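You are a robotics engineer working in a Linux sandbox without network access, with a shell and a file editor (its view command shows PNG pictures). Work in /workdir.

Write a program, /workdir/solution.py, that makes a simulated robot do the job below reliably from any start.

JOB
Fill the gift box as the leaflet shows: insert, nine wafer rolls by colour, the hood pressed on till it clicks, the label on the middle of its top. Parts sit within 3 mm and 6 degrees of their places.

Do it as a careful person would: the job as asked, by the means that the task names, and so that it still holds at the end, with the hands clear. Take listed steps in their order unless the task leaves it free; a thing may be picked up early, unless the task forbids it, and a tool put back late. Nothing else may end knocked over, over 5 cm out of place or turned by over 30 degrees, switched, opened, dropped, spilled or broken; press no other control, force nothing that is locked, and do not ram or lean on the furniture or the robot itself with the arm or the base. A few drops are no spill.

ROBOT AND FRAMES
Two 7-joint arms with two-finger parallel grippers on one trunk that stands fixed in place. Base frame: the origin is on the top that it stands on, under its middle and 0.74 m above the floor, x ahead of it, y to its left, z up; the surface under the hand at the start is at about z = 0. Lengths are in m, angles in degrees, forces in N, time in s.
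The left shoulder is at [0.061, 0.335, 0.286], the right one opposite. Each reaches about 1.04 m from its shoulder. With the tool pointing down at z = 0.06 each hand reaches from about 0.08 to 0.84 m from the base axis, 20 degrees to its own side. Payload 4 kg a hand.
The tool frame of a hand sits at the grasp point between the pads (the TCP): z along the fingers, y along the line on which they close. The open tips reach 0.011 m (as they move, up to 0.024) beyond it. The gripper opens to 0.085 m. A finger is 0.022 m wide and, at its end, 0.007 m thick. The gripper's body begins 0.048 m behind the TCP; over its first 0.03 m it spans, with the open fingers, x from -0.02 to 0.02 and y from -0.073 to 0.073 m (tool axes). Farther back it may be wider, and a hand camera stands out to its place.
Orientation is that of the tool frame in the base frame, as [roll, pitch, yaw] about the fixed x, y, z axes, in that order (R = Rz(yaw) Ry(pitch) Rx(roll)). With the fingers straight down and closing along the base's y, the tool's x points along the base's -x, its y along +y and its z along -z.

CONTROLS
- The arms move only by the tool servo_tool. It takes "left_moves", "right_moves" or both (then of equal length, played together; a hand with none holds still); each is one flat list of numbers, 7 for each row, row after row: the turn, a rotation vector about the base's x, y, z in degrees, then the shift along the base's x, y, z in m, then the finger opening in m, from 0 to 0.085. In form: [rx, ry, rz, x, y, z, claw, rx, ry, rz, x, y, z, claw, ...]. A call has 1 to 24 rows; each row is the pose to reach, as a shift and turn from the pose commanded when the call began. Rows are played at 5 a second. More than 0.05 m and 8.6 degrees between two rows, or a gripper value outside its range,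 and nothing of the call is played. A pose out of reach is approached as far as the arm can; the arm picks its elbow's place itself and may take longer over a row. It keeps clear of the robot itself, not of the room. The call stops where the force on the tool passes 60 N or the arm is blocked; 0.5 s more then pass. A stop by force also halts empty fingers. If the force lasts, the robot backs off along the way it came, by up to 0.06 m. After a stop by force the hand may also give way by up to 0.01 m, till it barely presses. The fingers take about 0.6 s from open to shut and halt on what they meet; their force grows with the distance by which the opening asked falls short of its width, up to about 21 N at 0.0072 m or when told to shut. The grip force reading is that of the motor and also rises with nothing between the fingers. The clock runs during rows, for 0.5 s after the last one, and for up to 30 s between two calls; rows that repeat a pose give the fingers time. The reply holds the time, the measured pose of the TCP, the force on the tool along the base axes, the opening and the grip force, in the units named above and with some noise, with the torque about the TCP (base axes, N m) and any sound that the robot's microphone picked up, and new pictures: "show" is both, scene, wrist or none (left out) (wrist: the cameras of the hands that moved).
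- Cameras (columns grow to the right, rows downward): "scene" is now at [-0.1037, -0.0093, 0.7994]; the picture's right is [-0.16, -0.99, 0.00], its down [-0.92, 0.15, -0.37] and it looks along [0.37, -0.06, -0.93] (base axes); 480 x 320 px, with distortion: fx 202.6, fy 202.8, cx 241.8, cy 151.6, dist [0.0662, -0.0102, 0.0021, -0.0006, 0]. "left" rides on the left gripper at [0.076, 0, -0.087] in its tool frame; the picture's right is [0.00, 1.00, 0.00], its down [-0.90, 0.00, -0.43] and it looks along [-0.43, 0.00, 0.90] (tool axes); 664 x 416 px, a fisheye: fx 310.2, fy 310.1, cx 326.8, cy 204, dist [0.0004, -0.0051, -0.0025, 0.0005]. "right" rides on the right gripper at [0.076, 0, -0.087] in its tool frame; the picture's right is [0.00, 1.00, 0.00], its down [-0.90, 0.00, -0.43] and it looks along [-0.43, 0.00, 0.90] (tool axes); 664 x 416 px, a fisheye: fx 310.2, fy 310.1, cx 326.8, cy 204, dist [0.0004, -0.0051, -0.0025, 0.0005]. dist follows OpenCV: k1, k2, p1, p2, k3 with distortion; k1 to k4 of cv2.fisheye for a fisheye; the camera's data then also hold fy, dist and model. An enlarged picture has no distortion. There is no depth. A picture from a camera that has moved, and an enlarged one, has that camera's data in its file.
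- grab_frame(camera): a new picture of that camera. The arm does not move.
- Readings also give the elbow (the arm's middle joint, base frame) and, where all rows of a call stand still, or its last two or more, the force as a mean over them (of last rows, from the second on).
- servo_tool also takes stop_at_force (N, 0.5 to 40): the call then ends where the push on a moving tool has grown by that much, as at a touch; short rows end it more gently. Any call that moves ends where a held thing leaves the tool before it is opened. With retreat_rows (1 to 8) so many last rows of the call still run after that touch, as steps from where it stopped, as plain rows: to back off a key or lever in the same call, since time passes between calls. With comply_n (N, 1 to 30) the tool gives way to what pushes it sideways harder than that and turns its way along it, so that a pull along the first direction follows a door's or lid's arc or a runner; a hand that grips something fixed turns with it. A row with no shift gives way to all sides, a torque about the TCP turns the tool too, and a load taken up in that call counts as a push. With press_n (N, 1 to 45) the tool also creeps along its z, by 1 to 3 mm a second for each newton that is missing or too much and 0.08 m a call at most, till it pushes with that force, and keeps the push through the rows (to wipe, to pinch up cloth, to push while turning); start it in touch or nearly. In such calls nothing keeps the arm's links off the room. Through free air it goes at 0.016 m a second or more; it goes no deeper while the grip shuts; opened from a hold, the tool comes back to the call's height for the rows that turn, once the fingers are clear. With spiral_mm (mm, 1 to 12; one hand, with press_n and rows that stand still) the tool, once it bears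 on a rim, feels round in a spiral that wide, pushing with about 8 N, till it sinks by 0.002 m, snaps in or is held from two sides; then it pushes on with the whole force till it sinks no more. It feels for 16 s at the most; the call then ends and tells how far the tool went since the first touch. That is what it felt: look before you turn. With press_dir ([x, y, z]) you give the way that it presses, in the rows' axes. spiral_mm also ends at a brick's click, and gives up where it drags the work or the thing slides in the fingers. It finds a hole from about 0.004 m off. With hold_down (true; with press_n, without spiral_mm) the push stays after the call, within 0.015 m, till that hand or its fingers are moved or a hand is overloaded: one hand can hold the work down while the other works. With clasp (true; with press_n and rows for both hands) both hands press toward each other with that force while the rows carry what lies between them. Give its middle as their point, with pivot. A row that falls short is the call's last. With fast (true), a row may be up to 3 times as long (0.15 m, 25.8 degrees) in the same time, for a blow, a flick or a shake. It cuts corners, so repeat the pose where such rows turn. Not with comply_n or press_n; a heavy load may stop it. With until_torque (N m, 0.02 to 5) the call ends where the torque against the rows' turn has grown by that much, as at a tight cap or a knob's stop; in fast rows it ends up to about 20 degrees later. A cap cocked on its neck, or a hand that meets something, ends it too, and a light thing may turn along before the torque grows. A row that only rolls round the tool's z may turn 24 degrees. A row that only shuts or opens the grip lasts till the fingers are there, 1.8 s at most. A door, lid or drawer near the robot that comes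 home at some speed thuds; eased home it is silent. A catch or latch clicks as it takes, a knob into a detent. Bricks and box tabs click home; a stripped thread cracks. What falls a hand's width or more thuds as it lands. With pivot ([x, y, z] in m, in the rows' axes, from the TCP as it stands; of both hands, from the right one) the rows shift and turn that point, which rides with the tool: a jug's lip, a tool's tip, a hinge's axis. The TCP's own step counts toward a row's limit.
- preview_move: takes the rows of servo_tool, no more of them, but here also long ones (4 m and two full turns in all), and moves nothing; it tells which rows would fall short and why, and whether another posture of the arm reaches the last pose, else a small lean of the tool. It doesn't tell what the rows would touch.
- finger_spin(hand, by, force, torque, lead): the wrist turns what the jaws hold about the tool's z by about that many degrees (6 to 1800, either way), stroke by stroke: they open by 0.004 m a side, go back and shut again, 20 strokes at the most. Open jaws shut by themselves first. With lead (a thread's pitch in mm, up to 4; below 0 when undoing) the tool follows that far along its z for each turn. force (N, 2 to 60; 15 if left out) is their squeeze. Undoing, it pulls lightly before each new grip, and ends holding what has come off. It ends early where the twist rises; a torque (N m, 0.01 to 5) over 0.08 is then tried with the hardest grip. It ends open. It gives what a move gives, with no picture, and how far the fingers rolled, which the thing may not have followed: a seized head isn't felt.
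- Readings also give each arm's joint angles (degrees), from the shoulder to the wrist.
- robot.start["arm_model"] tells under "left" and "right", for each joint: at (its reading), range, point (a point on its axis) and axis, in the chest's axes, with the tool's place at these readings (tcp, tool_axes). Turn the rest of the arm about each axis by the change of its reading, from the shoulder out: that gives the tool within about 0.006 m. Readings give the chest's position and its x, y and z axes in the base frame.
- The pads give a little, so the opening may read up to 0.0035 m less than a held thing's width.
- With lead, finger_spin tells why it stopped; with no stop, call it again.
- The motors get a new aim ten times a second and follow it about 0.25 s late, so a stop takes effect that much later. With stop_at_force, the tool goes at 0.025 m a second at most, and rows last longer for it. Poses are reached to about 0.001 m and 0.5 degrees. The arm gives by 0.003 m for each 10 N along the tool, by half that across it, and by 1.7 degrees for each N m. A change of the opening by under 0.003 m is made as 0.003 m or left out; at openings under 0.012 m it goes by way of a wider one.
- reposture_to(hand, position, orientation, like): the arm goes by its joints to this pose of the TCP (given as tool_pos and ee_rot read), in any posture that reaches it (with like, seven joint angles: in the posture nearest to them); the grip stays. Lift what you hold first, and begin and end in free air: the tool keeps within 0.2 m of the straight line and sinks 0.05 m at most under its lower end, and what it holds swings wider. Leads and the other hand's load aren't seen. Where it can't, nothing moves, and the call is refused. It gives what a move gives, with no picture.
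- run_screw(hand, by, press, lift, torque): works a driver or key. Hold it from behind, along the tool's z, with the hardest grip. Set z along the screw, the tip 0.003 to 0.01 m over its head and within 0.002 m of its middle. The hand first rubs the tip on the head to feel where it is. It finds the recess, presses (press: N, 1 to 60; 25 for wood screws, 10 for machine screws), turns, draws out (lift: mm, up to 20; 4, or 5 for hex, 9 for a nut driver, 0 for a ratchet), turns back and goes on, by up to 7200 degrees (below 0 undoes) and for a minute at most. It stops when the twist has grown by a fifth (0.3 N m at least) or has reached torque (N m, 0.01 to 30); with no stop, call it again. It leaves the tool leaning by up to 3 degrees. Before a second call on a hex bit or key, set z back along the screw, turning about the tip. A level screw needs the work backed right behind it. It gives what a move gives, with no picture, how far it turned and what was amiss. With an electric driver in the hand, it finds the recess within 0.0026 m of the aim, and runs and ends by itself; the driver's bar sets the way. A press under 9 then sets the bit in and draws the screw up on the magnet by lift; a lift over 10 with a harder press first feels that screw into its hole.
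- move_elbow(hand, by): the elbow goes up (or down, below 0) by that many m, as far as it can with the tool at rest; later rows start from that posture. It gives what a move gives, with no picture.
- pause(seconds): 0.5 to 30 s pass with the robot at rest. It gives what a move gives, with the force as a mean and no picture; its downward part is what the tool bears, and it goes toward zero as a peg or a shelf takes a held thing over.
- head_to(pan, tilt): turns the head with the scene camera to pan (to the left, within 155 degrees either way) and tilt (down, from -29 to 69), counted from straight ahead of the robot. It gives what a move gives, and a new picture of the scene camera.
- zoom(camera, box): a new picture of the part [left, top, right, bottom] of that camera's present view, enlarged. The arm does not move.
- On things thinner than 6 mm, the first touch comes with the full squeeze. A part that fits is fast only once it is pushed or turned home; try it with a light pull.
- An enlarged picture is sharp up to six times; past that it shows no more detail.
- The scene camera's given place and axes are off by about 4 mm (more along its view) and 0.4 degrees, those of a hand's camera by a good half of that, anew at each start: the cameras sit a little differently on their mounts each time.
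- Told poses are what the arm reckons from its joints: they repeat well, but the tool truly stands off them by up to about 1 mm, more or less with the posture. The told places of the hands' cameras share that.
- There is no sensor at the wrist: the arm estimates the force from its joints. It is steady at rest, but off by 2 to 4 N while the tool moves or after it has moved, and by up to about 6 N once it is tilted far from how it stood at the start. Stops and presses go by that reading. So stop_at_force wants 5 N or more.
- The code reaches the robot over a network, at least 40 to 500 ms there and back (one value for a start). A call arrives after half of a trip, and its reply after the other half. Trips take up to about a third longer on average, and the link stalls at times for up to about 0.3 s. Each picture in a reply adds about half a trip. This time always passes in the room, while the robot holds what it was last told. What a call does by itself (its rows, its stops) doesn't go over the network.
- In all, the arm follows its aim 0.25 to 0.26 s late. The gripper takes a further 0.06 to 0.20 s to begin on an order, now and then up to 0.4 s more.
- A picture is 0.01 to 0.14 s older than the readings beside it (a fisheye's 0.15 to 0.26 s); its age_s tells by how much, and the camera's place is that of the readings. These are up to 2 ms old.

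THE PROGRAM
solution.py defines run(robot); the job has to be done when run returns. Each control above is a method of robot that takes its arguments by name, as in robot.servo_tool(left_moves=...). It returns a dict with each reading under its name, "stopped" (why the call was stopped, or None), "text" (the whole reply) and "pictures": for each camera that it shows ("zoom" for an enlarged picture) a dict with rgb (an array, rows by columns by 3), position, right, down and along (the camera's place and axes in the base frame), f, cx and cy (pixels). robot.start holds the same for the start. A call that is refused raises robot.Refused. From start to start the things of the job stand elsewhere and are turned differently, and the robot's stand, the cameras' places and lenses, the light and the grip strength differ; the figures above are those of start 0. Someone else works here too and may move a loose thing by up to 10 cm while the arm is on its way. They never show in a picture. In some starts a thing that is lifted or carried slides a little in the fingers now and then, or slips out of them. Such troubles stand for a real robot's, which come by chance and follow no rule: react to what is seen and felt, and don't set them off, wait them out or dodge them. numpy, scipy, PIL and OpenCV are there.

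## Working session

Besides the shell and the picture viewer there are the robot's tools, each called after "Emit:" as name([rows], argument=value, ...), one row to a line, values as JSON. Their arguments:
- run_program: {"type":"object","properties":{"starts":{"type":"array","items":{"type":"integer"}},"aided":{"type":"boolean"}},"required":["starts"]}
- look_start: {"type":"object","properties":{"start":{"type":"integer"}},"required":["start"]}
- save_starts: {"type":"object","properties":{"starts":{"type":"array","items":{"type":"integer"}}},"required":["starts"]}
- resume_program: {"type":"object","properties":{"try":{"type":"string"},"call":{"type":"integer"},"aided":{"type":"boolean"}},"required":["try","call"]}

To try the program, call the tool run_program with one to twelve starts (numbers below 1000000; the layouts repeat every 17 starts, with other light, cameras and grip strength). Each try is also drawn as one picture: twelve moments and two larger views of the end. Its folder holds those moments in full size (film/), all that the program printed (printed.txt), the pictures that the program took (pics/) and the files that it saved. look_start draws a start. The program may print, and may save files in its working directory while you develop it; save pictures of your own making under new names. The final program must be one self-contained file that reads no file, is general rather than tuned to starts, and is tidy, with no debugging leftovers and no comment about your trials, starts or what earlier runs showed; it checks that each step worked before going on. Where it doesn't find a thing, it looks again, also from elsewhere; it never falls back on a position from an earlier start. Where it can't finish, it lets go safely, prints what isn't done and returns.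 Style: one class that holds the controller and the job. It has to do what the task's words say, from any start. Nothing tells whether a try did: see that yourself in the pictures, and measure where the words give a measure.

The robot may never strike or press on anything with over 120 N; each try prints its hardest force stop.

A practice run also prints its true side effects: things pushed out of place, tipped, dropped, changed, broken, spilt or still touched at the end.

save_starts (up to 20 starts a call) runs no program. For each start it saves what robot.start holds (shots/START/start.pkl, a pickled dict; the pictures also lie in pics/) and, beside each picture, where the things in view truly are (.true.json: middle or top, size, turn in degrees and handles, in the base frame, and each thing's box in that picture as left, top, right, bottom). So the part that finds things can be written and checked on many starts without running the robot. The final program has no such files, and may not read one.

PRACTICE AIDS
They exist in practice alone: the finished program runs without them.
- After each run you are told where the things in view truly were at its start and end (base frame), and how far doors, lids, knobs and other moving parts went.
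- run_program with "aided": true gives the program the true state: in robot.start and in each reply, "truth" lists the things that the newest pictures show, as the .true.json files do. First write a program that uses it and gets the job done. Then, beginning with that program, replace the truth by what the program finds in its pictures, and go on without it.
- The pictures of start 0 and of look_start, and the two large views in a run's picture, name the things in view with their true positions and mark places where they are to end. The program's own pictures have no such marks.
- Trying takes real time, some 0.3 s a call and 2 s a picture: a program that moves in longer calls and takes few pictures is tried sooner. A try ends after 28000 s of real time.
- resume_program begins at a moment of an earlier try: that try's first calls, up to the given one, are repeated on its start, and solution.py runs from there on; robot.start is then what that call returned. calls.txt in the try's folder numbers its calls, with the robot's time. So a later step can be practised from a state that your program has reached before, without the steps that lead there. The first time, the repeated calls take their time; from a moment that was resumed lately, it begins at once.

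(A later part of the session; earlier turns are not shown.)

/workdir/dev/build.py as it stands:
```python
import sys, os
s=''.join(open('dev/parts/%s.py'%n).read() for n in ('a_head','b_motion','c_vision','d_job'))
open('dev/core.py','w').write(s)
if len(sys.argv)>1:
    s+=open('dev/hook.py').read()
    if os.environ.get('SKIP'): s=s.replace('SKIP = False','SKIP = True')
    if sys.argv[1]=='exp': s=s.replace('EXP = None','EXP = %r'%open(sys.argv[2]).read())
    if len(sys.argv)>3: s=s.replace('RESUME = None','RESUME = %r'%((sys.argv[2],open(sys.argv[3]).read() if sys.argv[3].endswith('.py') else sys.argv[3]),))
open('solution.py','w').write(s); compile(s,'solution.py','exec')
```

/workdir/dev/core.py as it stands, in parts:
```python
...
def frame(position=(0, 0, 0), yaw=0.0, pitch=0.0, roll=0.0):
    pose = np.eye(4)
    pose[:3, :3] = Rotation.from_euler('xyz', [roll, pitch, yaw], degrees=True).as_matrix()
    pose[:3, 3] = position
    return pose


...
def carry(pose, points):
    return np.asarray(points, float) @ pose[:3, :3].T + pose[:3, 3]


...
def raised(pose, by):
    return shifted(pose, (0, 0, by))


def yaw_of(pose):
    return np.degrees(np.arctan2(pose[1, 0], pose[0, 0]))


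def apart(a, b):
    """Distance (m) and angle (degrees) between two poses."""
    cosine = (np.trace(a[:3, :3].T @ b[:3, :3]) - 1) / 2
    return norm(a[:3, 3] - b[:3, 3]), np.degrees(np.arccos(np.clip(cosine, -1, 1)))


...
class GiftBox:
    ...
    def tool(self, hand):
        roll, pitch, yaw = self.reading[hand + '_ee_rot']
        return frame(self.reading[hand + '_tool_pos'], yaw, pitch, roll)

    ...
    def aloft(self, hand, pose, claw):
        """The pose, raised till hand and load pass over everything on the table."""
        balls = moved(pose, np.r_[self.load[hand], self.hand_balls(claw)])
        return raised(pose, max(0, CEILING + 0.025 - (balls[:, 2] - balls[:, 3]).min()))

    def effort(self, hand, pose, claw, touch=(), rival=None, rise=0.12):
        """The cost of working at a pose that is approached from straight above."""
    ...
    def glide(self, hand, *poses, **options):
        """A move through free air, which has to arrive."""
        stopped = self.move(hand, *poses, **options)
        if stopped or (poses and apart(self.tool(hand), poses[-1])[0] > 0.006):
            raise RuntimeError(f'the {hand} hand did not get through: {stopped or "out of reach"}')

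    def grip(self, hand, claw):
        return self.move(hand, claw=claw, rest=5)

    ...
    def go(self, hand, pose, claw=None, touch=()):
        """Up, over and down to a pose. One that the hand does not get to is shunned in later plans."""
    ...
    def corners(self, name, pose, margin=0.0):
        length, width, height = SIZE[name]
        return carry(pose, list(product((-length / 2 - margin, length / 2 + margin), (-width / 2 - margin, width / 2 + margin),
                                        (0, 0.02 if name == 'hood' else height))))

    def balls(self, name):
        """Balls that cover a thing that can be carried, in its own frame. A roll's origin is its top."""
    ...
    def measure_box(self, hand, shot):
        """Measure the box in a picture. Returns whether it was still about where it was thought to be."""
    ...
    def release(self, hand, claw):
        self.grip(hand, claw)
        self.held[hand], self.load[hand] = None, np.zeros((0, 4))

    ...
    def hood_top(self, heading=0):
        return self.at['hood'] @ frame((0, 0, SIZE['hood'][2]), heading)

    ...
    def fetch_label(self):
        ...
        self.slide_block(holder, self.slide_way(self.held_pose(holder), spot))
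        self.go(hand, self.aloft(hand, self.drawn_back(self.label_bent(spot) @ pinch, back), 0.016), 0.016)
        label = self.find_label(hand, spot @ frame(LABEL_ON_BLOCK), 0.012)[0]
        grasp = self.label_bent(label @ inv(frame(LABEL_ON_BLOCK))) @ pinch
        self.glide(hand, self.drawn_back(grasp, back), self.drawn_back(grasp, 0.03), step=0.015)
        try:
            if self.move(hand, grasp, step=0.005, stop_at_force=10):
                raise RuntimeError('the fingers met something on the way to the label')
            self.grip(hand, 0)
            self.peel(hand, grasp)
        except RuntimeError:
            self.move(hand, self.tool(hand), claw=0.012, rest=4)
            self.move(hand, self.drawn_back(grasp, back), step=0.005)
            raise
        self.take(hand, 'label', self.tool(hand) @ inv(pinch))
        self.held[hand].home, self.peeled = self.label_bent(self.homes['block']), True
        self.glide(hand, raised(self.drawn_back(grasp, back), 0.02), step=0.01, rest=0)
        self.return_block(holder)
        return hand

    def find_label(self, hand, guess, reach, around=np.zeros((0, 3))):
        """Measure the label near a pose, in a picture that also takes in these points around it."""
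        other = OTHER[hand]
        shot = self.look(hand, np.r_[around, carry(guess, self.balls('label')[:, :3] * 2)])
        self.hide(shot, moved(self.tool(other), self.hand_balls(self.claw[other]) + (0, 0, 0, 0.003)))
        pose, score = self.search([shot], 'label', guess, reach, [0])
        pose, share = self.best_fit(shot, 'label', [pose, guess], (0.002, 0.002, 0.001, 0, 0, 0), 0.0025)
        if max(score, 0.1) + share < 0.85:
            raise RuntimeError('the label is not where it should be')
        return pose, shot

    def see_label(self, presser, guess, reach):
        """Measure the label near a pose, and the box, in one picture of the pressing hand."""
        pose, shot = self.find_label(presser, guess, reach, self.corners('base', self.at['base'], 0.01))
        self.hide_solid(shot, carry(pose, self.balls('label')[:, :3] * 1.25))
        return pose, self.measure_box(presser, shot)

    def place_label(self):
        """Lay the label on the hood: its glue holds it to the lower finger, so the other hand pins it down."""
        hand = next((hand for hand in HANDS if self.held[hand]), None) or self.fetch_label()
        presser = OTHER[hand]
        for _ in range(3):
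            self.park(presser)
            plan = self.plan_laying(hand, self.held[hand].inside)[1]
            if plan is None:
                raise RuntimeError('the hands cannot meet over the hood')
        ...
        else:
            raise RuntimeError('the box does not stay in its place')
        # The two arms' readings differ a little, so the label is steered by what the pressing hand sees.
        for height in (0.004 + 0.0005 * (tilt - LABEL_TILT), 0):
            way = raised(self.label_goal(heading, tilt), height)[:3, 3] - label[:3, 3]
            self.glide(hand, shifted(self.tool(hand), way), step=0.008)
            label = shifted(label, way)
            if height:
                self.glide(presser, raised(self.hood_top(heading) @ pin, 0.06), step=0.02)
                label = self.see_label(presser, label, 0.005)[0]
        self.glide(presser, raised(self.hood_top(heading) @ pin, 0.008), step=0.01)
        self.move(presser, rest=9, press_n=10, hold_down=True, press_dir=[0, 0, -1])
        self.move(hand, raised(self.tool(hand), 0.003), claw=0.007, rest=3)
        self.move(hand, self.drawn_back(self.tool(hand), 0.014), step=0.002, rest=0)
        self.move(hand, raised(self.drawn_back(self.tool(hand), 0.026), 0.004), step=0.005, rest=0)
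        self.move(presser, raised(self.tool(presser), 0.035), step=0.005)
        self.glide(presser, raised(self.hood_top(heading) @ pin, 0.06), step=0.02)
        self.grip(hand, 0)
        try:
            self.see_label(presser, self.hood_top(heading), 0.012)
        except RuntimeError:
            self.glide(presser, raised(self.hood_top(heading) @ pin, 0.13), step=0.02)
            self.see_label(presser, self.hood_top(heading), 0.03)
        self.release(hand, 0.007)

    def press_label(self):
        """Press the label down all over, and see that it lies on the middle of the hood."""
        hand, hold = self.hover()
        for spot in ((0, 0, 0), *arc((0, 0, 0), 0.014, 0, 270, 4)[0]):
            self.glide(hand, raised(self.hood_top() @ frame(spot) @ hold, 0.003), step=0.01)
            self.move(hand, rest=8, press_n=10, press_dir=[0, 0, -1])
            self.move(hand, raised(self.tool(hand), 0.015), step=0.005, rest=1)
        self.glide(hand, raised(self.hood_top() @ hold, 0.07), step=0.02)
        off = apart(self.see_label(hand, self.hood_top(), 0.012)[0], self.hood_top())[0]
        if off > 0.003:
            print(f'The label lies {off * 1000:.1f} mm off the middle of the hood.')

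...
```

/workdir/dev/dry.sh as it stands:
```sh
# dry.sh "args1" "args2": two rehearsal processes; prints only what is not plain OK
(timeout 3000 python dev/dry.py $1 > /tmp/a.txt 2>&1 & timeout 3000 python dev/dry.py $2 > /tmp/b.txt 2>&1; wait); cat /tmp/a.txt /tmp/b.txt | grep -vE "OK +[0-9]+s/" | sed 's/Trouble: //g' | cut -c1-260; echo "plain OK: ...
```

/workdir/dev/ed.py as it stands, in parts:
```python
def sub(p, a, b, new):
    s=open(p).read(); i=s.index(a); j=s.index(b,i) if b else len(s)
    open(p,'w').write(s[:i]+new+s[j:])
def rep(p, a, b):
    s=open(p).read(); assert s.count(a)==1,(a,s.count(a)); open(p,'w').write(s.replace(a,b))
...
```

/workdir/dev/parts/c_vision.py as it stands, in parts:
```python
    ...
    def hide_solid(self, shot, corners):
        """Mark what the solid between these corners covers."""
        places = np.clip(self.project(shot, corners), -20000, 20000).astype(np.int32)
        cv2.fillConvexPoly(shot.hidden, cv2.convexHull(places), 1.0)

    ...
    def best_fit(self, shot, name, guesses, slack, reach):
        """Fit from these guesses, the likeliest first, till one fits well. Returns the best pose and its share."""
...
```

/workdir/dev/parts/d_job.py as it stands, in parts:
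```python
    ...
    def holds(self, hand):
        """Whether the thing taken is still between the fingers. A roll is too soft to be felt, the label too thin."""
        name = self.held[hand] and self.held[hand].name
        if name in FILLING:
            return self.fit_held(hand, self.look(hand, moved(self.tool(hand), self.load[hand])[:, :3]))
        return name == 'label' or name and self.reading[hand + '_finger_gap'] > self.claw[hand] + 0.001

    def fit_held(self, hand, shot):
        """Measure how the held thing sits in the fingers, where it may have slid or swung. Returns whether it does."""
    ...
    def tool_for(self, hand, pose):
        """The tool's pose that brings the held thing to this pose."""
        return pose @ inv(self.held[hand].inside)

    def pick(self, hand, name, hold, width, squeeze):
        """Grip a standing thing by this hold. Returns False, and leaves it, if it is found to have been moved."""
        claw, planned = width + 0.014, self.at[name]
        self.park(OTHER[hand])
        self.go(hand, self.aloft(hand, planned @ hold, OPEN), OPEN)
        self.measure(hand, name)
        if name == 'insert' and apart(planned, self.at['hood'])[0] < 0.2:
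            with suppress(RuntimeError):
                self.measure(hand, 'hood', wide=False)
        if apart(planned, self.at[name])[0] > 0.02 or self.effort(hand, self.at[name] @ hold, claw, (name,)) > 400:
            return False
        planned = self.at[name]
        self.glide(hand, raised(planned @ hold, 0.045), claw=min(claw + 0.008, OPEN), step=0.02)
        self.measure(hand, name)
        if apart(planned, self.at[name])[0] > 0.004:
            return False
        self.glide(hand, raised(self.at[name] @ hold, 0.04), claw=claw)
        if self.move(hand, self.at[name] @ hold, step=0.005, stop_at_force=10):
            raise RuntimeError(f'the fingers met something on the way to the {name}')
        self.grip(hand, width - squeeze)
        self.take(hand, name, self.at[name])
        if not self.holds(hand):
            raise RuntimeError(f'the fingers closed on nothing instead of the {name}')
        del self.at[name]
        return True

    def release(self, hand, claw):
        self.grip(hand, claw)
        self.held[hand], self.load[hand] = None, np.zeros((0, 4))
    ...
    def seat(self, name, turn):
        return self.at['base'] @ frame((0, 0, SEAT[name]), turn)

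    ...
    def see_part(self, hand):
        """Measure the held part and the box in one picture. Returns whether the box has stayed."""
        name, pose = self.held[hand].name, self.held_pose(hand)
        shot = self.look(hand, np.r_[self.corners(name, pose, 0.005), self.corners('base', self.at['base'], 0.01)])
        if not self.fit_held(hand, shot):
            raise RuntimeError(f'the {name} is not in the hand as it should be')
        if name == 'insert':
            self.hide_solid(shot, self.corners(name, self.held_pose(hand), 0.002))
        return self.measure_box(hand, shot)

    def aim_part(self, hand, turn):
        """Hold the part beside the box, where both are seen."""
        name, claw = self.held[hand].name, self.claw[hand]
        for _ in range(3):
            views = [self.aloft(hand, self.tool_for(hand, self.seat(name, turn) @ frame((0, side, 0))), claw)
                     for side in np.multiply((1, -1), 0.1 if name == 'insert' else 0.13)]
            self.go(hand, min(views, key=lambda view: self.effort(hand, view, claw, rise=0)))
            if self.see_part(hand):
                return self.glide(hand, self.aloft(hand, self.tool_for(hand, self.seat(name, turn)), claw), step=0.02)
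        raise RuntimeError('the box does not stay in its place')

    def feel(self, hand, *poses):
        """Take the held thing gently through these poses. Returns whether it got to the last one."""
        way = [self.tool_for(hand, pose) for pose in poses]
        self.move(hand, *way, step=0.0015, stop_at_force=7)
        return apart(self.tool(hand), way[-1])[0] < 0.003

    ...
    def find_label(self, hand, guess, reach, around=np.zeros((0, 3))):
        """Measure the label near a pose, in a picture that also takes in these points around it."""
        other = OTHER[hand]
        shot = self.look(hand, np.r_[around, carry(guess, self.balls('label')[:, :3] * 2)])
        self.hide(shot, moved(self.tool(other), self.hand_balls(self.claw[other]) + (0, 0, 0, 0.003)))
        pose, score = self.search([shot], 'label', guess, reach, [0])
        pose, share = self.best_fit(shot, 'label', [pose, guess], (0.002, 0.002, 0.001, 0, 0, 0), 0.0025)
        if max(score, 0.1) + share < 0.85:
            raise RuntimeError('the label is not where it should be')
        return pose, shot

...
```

View /tmp/m.png

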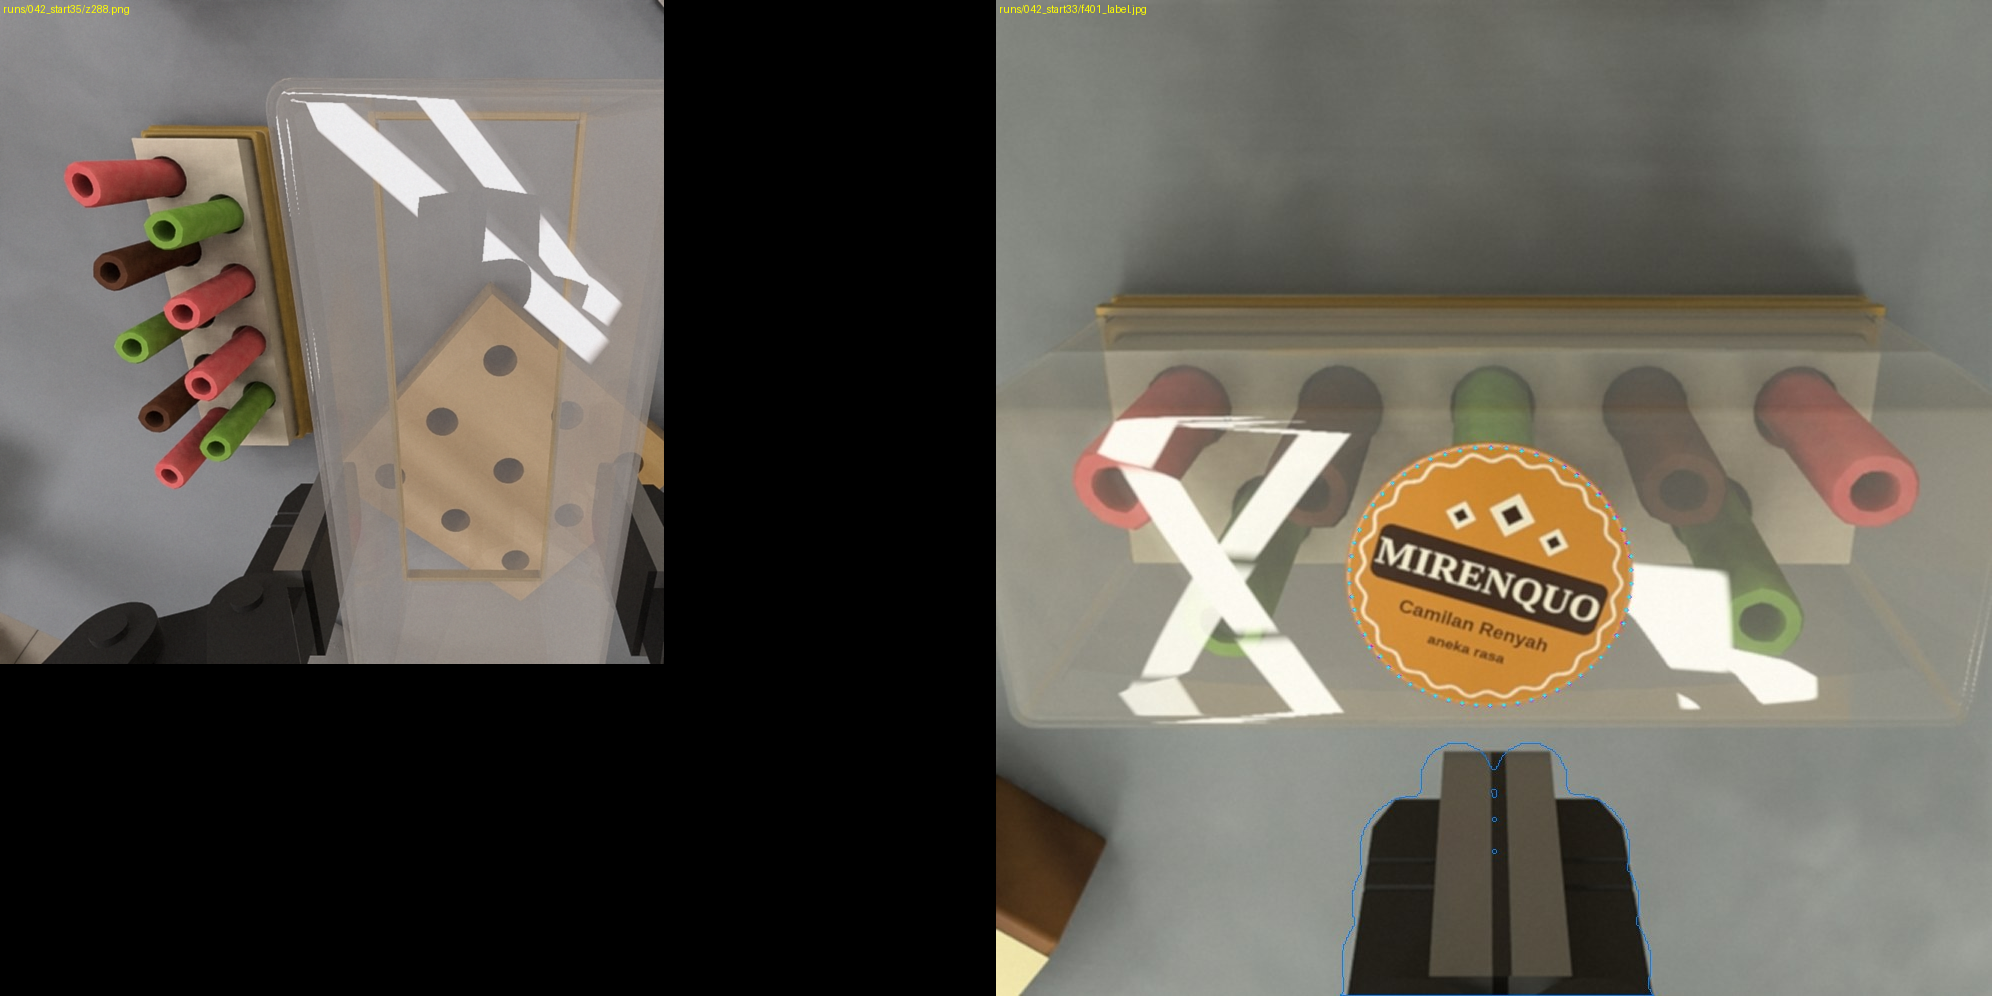

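```bash
cd /workdir; cat dev/parts/b_motion.py
```

```text
class GiftBox:
    """The controller and the job. A step that can't go on raises RuntimeError."""

    def __init__(self, robot):
        self.robot = robot
        self.reading = dict(robot.start)
        self.lens = dict(robot.start['pictures'])
        self.mount = {hand: inv(self.tool(hand)) @ self.camera_pose(self.lens[hand]) for hand in HANDS}
        self.trim = {camera: np.eye(4) for camera in self.lens}
        self.table_tone = {}
        self.arm = {hand: self.straighten(robot.start['arm_model'][hand]) for hand in HANDS}
        self.claw = {hand: min(self.reading[hand + '_finger_gap'], OPEN) for hand in HANDS}
        self.aim = {hand: self.tool(hand)[:3, 3] for hand in HANDS}
        self.load = {hand: np.zeros((0, 4)) for hand in HANDS}
        self.held = dict.fromkeys(HANDS)
        self.clicked = self.peeled = False
        self.at = {}
        self.homes = {}
        self.shunned = []
        self.calibrated = set()
        self.done = []
        self.filled = set()
        self.stock = []
        self.errand = None

    # ------------------------------------------------------------------ the arms' geometry

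    def tool(self, hand):
        roll, pitch, yaw = self.reading[hand + '_ee_rot']
        return frame(self.reading[hand + '_tool_pos'], yaw, pitch, roll)

    def joints(self, hand):
        return np.array(self.reading[hand + '_joint angles'], float)

    def straighten(self, model):
        """The arm's points, axes and tool with every joint at zero, when it stands straight up."""
        points = np.array([*model['point'], model['tcp']]) + self.reading['chest position']
        axes, tool = np.array(model['axis'], float), np.array(model['tool_axes']).T
        axes /= norm(axes, axis=1, keepdims=True)
        for i in range(6, -1, -1):
            turn = cv2.Rodrigues(-np.radians(model['at'][i]) * axes[i])[0]
            points[i + 1:] = (points[i + 1:] - points[i]) @ turn.T + points[i]
            axes[i + 1:], tool = axes[i + 1:] @ turn.T, turn @ tool
        return SimpleNamespace(points=points, axes=axes, tool=Rotation.from_matrix(tool).as_matrix(),
                               limits=np.array(model['range']), shoulder=np.r_[points[0, :2], points[1, 2]])

    def forward(self, hand, joints):
        """The elbow's place and the tool's pose at these joint angles."""
        arm = self.arm[hand]
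        points, tool = arm.points.copy(), np.eye(4)
        tool[:3, :3] = arm.tool
        for i in range(6, -1, -1):
            turn = cv2.Rodrigues(np.radians(joints[i]) * arm.axes[i])[0]
            points[i + 1:] = (points[i + 1:] - points[i]) @ turn.T + points[i]
            tool[:3, :3] = turn @ tool[:3, :3]
        tool[:3, 3] = points[7]
        return points[3], tool

    def inverse(self, hand, pose):
        """Joint angles for a pose, with the elbow straight above the line from shoulder to wrist."""
        arm = self.arm[hand]
        upper, fore, wrist = np.diff(arm.points[1::2, 2])
        aside = arm.points[5, 1] - arm.points[0, 1]
        x, y, z = pose[:3, 3] - wrist * pose[:3, 2] - arm.shoulder
        out = np.sqrt(max(x * x + y * y - aside * aside, 1e-9))
        cosine = (out * out + z * z - upper * upper - fore * fore) / (2 * upper * fore)
        if abs(cosine) > 0.96 or out < 0.06:
            return []
        swing, bend = np.arctan2(y, x) - np.arctan2(aside, out), np.arccos(cosine)
        lean = np.arctan2(out, z) - np.arctan2(fore * np.sin(bend), upper + fore * cosine)
        rest = frame(yaw=np.degrees(swing), pitch=np.degrees(lean + bend))[:3, :3].T @ pose[:3, :3] @ arm.tool.T
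        a, b, c = np.arctan2(rest[1, 2], rest[0, 2]), np.arccos(np.clip(rest[2, 2], -1, 1)), np.arctan2(rest[2, 1], -rest[2, 0])
        answers = [(np.degrees([swing, lean, 0, bend, *twists]) * np.round(arm.axes.sum(1)) + 180) % 360 - 180
                   for twists in ((a, b, c), (a + np.pi, -b, c + np.pi))]
        margin = np.array([20, 5, 0, 3, 10, 4, 4])
        return [q for q in answers if (q > arm.limits[:, 0] + margin).all() and (q < arm.limits[:, 1] - margin).all()]

    def tip(self, claw):
        """How far the finger tips reach beyond the TCP at this opening."""
        return np.interp(claw, (0.016, 0.047, 0.06, OPEN), (0.024, 0.0213, 0.019, 0.011))

    def pinch(self, place, yaw, lean, claw):
        """The tool pose with the finger tips at a place, the wrist leaning toward the camera's side."""
        return place @ frame(yaw=yaw, pitch=-lean) @ DOWN @ frame((0, 0, -self.tip(claw)))

    def hand_balls(self, claw):
        """Balls that cover the hand in the tool frame: first the fingers, then links, body, camera and wrist."""
        tip, half = self.tip(claw), claw / 2
        knuckle = np.array([np.interp(claw, (0, 0.047, OPEN), (0.0555, 0.0615, 0.062)), -0.064 - 0.28 * claw])
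        fingers, links = [], []
        for side in (-1, 1):
            for x in (-1, 0, 1):
                fingers += [chain((0.007 * x, side * (half + 0.004), tip - 0.003), (0.007 * x, side * (half + 0.004), tip - 0.036), 0.0042, 7),
                            chain((0.004 * x, side * (half + 0.008), tip - 0.012), (0.004 * x, side * (half + 0.008), tip - 0.045), 0.006, 5)]
            for x in (-0.008, 0.008):
                joint = (x, side * (half + 0.026), tip - 0.049)
                links += [chain(joint, (x, side * knuckle[0], knuckle[1]), 0.0075, 6),
                          chain((1.4 * x, side * (half + 0.009), tip - 0.045), (1.4 * x, side * 0.013, -0.08), 0.008, 5)]
        body = [(0, 0, -0.075, 0.03), (0, 0, -0.1, 0.042), (0, 0, -0.13, 0.042), (0.076, 0, -0.098, 0.021),
                (0.05, 0, -0.113, 0.015), (-0.042, 0, -0.102, 0.027), (0.052, -0.025, -0.153, 0.026), (0.052, 0.025, -0.153, 0.026)]
        return np.concatenate(fingers + links + [body, chain((0, 0, -0.17), (0, 0, -0.31), 0.047, 4)])

    def arm_balls(self, hand, joints, claw):
        """Balls that cover the load, the hand and the arm, in that order."""
        elbow, tool = self.forward(hand, joints)
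        shoulder = self.arm[hand].shoulder
        return np.r_[moved(tool, np.r_[self.load[hand], self.hand_balls(claw)]),
                     chain(carry(tool, (0, 0, -0.31)), elbow, 0.05, 6),
                     chain(elbow, 0.6 * shoulder + 0.4 * elbow, 0.055, 5)]

    def obstacles(self):
        """Boxes to keep clear of: the pose of each one's middle, and its half sizes."""
        boxes = {'table': (frame((0, 0, -1)), (3, 3, 1)), 'mast': (frame((-0.02, 0, 0)), (0.06, 0.035, 0.9))}
        for hand, yaw in product(HANDS, (0, 45, 90, 135)):
            boxes[hand, yaw] = (frame(self.arm[hand].shoulder * (1, 1, 0), yaw), (0.061, 0.0253, 0.33))
        for name in ('base', 'insert', 'hood', 'rack', 'block'):
            if name in self.at:
                boxes[name] = (self.at[name], np.multiply(SIZE[name], (0.5, 0.5, 1)))
        if any(self.stock):
            boxes['stock'] = (self.at['rack'], (0.061, 0.061, ROLL_TOP))
        if self.filled:
            boxes['filling'] = (self.at['base'], (0.075, 0.023, ROLL_TOP))
        if 'leaflet' in self.at:
            slope = self.at['leaflet'] @ frame((0, -0.095, 0), roll=-22) @ frame((0, 0.04, 0))
            boxes['leaflet'] = (slope, (0.215, 0.04, 0.3))
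            boxes['shelf'] = (self.at['leaflet'] @ frame((0, 0.35, 1.2)), (2, 0.48, 0.48))
        else:
            boxes['leaflet'] = (frame((0.9, 0, 0)), (0.5, 1, SIZE['leaflet'][2]))
        # The room's side wall isn't measured, so the arms stay near the things and their own stands.
        edge = min([-0.49] + [pose[1, 3] - 0.3 for name, pose in self.at.items() if name == 'rack'])
        boxes['wall'] = (frame((0, edge - 1, 0)), (3, 1, 3))
        return boxes

    def gaps(self, hand, joints, claw, touch=(), rival=None):
        """The arm's distance from each obstacle and from the other arm. Fingers and load may touch some."""
        balls, near = self.arm_balls(hand, joints, claw), len(self.load[hand]) + FINGERS
        gaps = [clearance(balls[near:] if name in touch else balls, *box) for name, box in self.obstacles().items()]
        other = OTHER[hand]
        rival = self.arm_balls(other, self.joints(other), self.claw[other]) if rival is None else rival
        return np.array(gaps + [between(balls, rival[len(self.load[other])::2])])

    def posture(self, hand, pose, claw, touch=(), rival=None):
        """The best joint angles for a pose, after a cost that grows as reach and room get tight."""
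        best = (np.inf, None)
        for joints in self.inverse(hand, pose):
            gaps = self.gaps(hand, joints, claw, touch, rival)
            cost = 40 * (ramp(gaps, 0.04, 0) ** 2).sum() + 1000 * (gaps < 0.002).sum() + 0.04 * abs(joints[4]) \
                + 0.5 * max(0, 25 - abs(joints[5])) + 0.5 * max(0, 45 - joints[3]) + 0.5 * max(0, joints[3] - 136) \
                + 0.3 * max(0, abs(joints[6]) - 160)
            if cost < best[0]:
                best = (cost, joints)
        return best

    def aloft(self, hand, pose, claw):
        """The pose, raised till hand and load pass over everything on the table."""
        balls = moved(pose, np.r_[self.load[hand], self.hand_balls(claw)])
        return raised(pose, max(0, CEILING + 0.025 - (balls[:, 2] - balls[:, 3]).min()))

    def effort(self, hand, pose, claw, touch=(), rival=None, rise=0.12):
        """The cost of working at a pose that is approached from straight above."""
        cost, joints = self.posture(hand, pose, claw, touch, rival)
        if joints is None:
            return np.inf
        above = [q for q in self.inverse(hand, raised(pose, rise)) if abs(q - joints).max() < 70]
        failed = sum(side == hand and norm((pose - other)[:2, 3]) < 0.025 and apart(pose, other)[1] < 12
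                     for side, other in self.shunned)
        return cost + 60 * failed + (0 if above else np.inf)

    # ------------------------------------------------------------------ moving

    def call(self, control, **arguments):
        reply = getattr(self.robot, control)(**arguments)
        self.reading.update(reply)
        self.clicked |= any(text.startswith('heard') and ('snap' in text or 'click' in text)
                            for text in reply['text'].splitlines())
        return reply

    def commanded(self, hand):
        """The pose from which the robot counts the next rows."""
        pose = self.tool(hand)
        pose[:3, 3] = self.aim[hand]
        return pose

    def move(self, hand, *poses, claw=None, step=0.035, rest=2, **options):
        """Take the tool through poses in straight lines. Returns why it stopped short, or None."""
        self.claw[hand] = self.claw[hand] if claw is None else claw
        path = [self.commanded(hand)]
        for pose in poses:
            distance, angle = apart(path[-1], pose)
            count = int(max(distance / step, angle / 7)) + 1
            path += [blend(path[-1], pose, (i + 1) / count) for i in range(count)]
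        path += [path[-1]] * rest
        for first in range(0, len(path) - 1, 24):
            start, rows = path[first], []
            for pose in path[first + 1:first + 25]:
                rows += [*Rotation.from_matrix(pose[:3, :3] @ start[:3, :3].T).as_rotvec(degrees=True),
                         *(pose[:3, 3] - start[:3, 3]), self.claw[hand]]
            reply = self.call('servo_tool', **{hand + '_moves': [float(v) for v in rows]}, **options)
            if reply['stopped']:
                break
        astray = reply['stopped'] or 'press_n' in options or apart(path[-1], self.tool(hand))[0] > 0.0012
        self.aim[hand] = (self.tool(hand) if astray else path[-1])[:3, 3]
        return reply['stopped']

    def glide(self, hand, *poses, **options):
        """A move through free air, which has to arrive."""
        stopped = self.move(hand, *poses, **options)
        if stopped or (poses and apart(self.tool(hand), poses[-1])[0] > 0.006):
            raise RuntimeError(f'the {hand} hand did not get through: {stopped or "out of reach"}')

    def grip(self, hand, claw):
        return self.move(hand, claw=claw, rest=5)

    def rise(self, hand):
        high = self.aloft(hand, self.tool(hand), self.claw[hand])
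        if apart(high, self.tool(hand))[0] > 0.004:
            self.glide(hand, high, step=0.025, rest=0)

    def swing(self, hand, pose, joints, splits=2):
        """Go by the joints to a pose: in halves if the robot refuses the whole way, and at last by the servo."""
        angles = Rotation.from_matrix(pose[:3, :3]).as_euler('xyz', degrees=True)
        try:
            reply = self.call('reposture_to', hand=hand, position=pose[:3, 3].tolist(),
                              orientation=angles.tolist(), like=joints.tolist())
        except self.robot.Refused:
            if not splits:
                way = np.linspace(self.joints(hand), joints, 6)[1:-1]
                return self.glide(hand, *[self.forward(hand, stage)[1] for stage in way], pose)
            halfway = (self.joints(hand) + joints) / 2
            self.swing(hand, self.forward(hand, halfway)[1], halfway, splits - 1)
            return self.swing(hand, pose, joints, splits - 1)
        self.aim[hand] = (self.tool(hand) if reply['stopped'] else pose)[:3, 3]
        if reply['stopped']:
            raise RuntimeError(f'the {hand} arm was stopped: {reply["stopped"]}')

    def headroom(self, hand, route, least):
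        """The least room on a way through these joint angles; what is near at its start may stay so."""
        room, grace = np.inf, np.maximum(0.02 - self.gaps(hand, route[0], self.claw[hand]), 0)
        for start, end in zip(route, route[1:]):
            for joints in np.linspace(start, end, int(abs(end - start).max() / 8) + 3)[1:]:
                balls = self.arm_balls(hand, joints, self.claw[hand])
                room = min(room, (self.gaps(hand, joints, self.claw[hand]) + grace).min(),
                           (balls[:, 2] - balls[:, 3]).min() - CEILING + 0.01)
                if room < least:
                    return room
        return room

    def routes(self, hand, pose, like):
        """Ways to a pose as lists of stops (pose, joint angles): the direct one first, then detours."""
        def stop_at(place, near):
            answers = self.inverse(hand, place)
            return (place, min(answers, key=lambda q: abs(q - near).sum())) if answers else None

        here, now, goal = self.tool(hand), self.joints(hand), stop_at(pose, like)
        if goal is None:
            raise RuntimeError(f'the {hand} arm does not reach')
        yield [goal]
        for by in (0.05, 0.12, 0.22):
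            yield [stop_at(raised(here, by), now), stop_at(raised(pose, by), like), goal]
        for share, turn in product((0.5, 0.2, 0.8), (0, 90, -90)):
            middle = now + share * (goal[1] - now)
            middle[1:] = 0, 0, 85, 0, 90, np.clip(middle[6] + turn, -170, 170)
            yield [(self.forward(hand, middle)[1], middle), goal]
        chance = np.random.default_rng(0)
        for _ in range(200):
            middle = now + chance.uniform(0, 1, 7) * (goal[1] - now) + chance.normal(0, (25, 15, 0, 15, 10, 10, 0))
            place = self.forward(hand, middle)[1]
            if place[2, 3] < 0.55:
                yield [stop_at(place, middle), goal]

    def travel(self, hand, pose, like):
        """Go by the joints to a pose high over the table, by a detour where the direct way is tight."""
        best = (0, None)
        for route in filter(all, self.routes(hand, pose, like)):
            room = self.headroom(hand, [self.joints(hand)] + [joints for _, joints in route], best[0] + 0.003)
            if room > best[0] + 0.003:
                best = (room, route)
            if best[0] > 0.015:
                break
        if best[1] is None:
            raise RuntimeError(f'the {hand} arm has no free way')
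        for place, joints in best[1]:
            self.swing(hand, place, joints)

    def go(self, hand, pose, claw=None, touch=()):
        """Up, over and down to a pose. One that the hand does not get to is shunned in later plans."""
        claw = self.claw[hand] if claw is None else claw
        joints = self.posture(hand, pose, claw, touch)[1]
        self.shunned.append((hand, pose))
        if joints is None:
            raise RuntimeError(f'the {hand} arm does not reach')
        self.rise(hand)
        if abs(claw - self.claw[hand]) > 0.003:
            self.move(hand, claw=claw, rest=1)
        self.travel(hand, self.aloft(hand, pose, claw), joints)
        self.glide(hand, pose, step=0.025)
        self.shunned.pop()

    def parked(self, hand):
        """Balls that cover the arm in its parking place."""
        return self.arm_balls(hand, self.inverse(hand, frame(*PARK[hand]) @ DOWN)[0], OPEN)

    def park(self, hand):
        pose = frame(*PARK[hand]) @ DOWN
        if apart(self.tool(hand), pose)[0] > 0.02:
            self.go(hand, pose)
```

```bash
cd /workdir; cat > /tmp/e.py <<'E'
exec(open('dev/ed.py').read())
rep(J,'''        """Measure the held part and the box in one picture. Returns whether the box has stayed."""
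''','''        """Measure the held part and the box in one picture. Returns whether both are about as expected."""
''')
rep(J,'''        if not self.fit_held(hand, shot):
            raise RuntimeError(f'the {name} is not in the hand as it should be')
        if name == 'insert':
''','''        if not self.holds(hand):
            raise RuntimeError(f'the {name} has slipped out')
        if not self.fit_held(hand, shot):
            self.shunned.append((hand, self.tool(hand)))
            return False
        if name == 'insert':
''')
sub(J,"    def aim_part(self, hand, turn):","    def feel(self",'''    def aim_part(self, hand, turn):
        """Hold the part beside the box, where both are seen: best not over the rack, whose wood hides edges."""
        def cost(view):
            return self.effort(hand, view, claw, rise=0) + 40 * (norm((view - self.at['rack'])[:2, 3]) < 0.15)

        name, claw = self.held[hand].name, self.claw[hand]
        for _ in range(4):
            views = [self.aloft(hand, self.tool_for(hand, self.seat(name, turn) @ frame((0, side, 0))), claw)
                     for side in np.multiply((1, -1), 0.1 if name == 'insert' else 0.13)]
            self.go(hand, min(views, key=cost))
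            if self.see_part(hand):
                over = self.aloft(hand, self.tool_for(hand, self.seat(name, turn)), claw)
                return self.glide(hand, over, step=0.02)
        raise RuntimeError(f'the {name} cannot be lined up with the box')

''')
rep(J,'''        pose, share = self.best_fit(shot, 'label', [pose, guess], (0.002, 0.002, 0.001, 0, 0, 0), 0.0025)
''','''        sag = 0.001 if apart(guess, frame(guess[:3, 3], yaw_of(guess)))[1] > 5 else 0
        pose, share = self.best_fit(shot, 'label', [pose, guess], (0.002, 0.002, sag, 0, 0, 0), 0.0025)
''')
E
cat dev/ed.py; python /tmp/e.py; grep -n "def feel" dev/parts/d_job.py; grep -h "fit label" runs/042*/log.txt | awk '$7+0<60' | cut -c1-110 | head -20
```

```text
def sub(p, a, b, new):
    s=open(p).read(); i=s.index(a); j=s.index(b,i) if b else len(s)
    open(p,'w').write(s[:i]+new+s[j:])
def rep(p, a, b):
    s=open(p).read(); assert s.count(a)==1,(a,s.count(a)); open(p,'w').write(s.replace(a,b))
V='dev/parts/c_vision.py'; J='dev/parts/d_job.py'; M='dev/parts/b_motion.py'; H='dev/parts/a_head.py'; K='dev/hook.py'
303:    def feel(self, hand, *poses):
  z336 fit label 0.91 [411.3 178.3 47.2|0.0 0.0 177.0] d [-1.1 -2.7 0.9|0.0 0.0 0.0] 
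  z347 fit label 1.00 [367.4 133.9 47.1|0.0 0.0 179.6] d [-0.8 -2.3 0.8|0.0 0.0 -0.0] 
  z319 fit label 0.93 [454.0 161.1 47.0|0.0 0.0 -171.1] d [1.3 -1.8 0.7|0.0 0.0 0.0] 
  z358 fit label 0.98 [396.6 142.9 47.2|0.0 0.0 -170.7] d [-1.2 -1.9 0.9|0.0 0.0 0.0] 
  z332 fit label 0.66 [419.6 30.4 46.3|0.0 0.0 -163.0] d [-1.4 -1.7 -0.0|0.0 0.0 0.0] 
  z332 fit label 0.70 [419.3 30.9 46.6|0.0 0.0 -163.0] d [-0.7 -0.7 0.3|0.0 0.0 0.0] 
  z336 fit label 1.00 [401.3 123.0 47.1|0.0 0.0 -163.5] d [-0.9 -2.4 0.8|0.0 0.0 -0.0] 
  z351 fit label 0.64 [448.8 -55.3 46.2|0.0 0.0 10.9] d [2.1 -0.0 -0.1|0.0 0.0 -0.0] 
  z351 fit label 0.77 [449.8 -53.9 45.5|0.0 0.0 10.9] d [1.3 1.7 -0.8|0.0 0.0 -0.0] 
  z317 fit label 1.00 [327.7 104.2 47.3|0.0 0.0 165.9] d [-1.3 -2.0 1.0|0.0 0.0 0.0] 
  z326 fit label 0.98 [430.1 35.2 47.4|0.0 0.0 -174.8] d [-0.9 -2.9 1.1|0.0 0.0 -0.0] 
  z319 fit label 0.78 [408.3 130.0 46.2|0.0 0.0 4.6] d [2.5 -0.1 -0.1|0.0 0.0 0.0] 
  z319 fit label 0.50 [410.6 129.3 46.3|0.0 0.0 4.6] d [1.3 1.0 0.0|0.0 0.0 0.0] 
  z322 fit label 0.93 [354.3 81.3 47.0|0.0 0.0 -178.8] d [-1.4 -2.0 0.7|0.0 0.0 0.0] 
```

```bash
cd /workdir; cat > /tmp/e.py <<'E'
exec(open('dev/ed.py').read())
rep(J,'''        sag = 0.001 if apart(guess, frame(guess[:3, 3], yaw_of(guess)))[1] > 5 else 0
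''','')
rep(J,'''    def find_label(self, hand, guess, reach, around=np.zeros((0, 3))):
        """Measure the label near a pose, in a picture that also takes in these points around it."""
''','''    def find_label(self, hand, guess, reach, sag=0.001, around=np.zeros((0, 3))):
        """Measure the label near a pose whose height may be off by sag. The picture also takes in these points."""
''')
sub(J,"    def see_label(self, presser, guess, reach):","    def place_label(self):",'''    def see_label(self, presser, guess, reach, sag=0.001):
        """Measure the label near a pose, and the box, in one picture of the pressing hand."""
        pose, shot = self.find_label(presser, guess, reach, sag, self.corners('base', self.at['base'], 0.01))
        self.hide_solid(shot, carry(pose, self.balls('label')[:, :3] * 1.25))
        return pose, self.measure_box(presser, shot)

    def label_offset(self, presser, hold):
        """How far the laid label is off the middle of the hood; seen from higher up if glare hides it."""
        for height, reach in ((0.065, 0.012), (0.13, 0.03)):
            self.glide(presser, raised(self.hood_top() @ hold, height), step=0.02)
            with suppress(RuntimeError):
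                return apart(self.see_label(presser, self.hood_top(), reach, sag=0)[0], self.hood_top())[0]
        raise RuntimeError('the label is not on the hood')

''')
sub(J,'''        self.glide(presser, raised(self.hood_top(heading) @ pin, 0.06), step=0.02)
        self.grip(hand, 0)
''','''        self.release(hand, 0.007)
''','''        self.grip(hand, 0)
        self.label_offset(presser, frame(yaw=heading) @ pin)
''')
rep(J,'''        self.glide(hand, raised(self.hood_top() @ hold, 0.07), step=0.02)
        off = apart(self.see_label(hand, self.hood_top(), 0.012)[0], self.hood_top())[0]
''','''        off = self.label_offset(hand, hold)
''')
E
python /tmp/e.py; python dev/build.py dev; bash dev/dry.sh "0 3" "7 12" 2>&1 | tail -6 | cut -c1-160
```

```text
plain OK: 4 of 4
```

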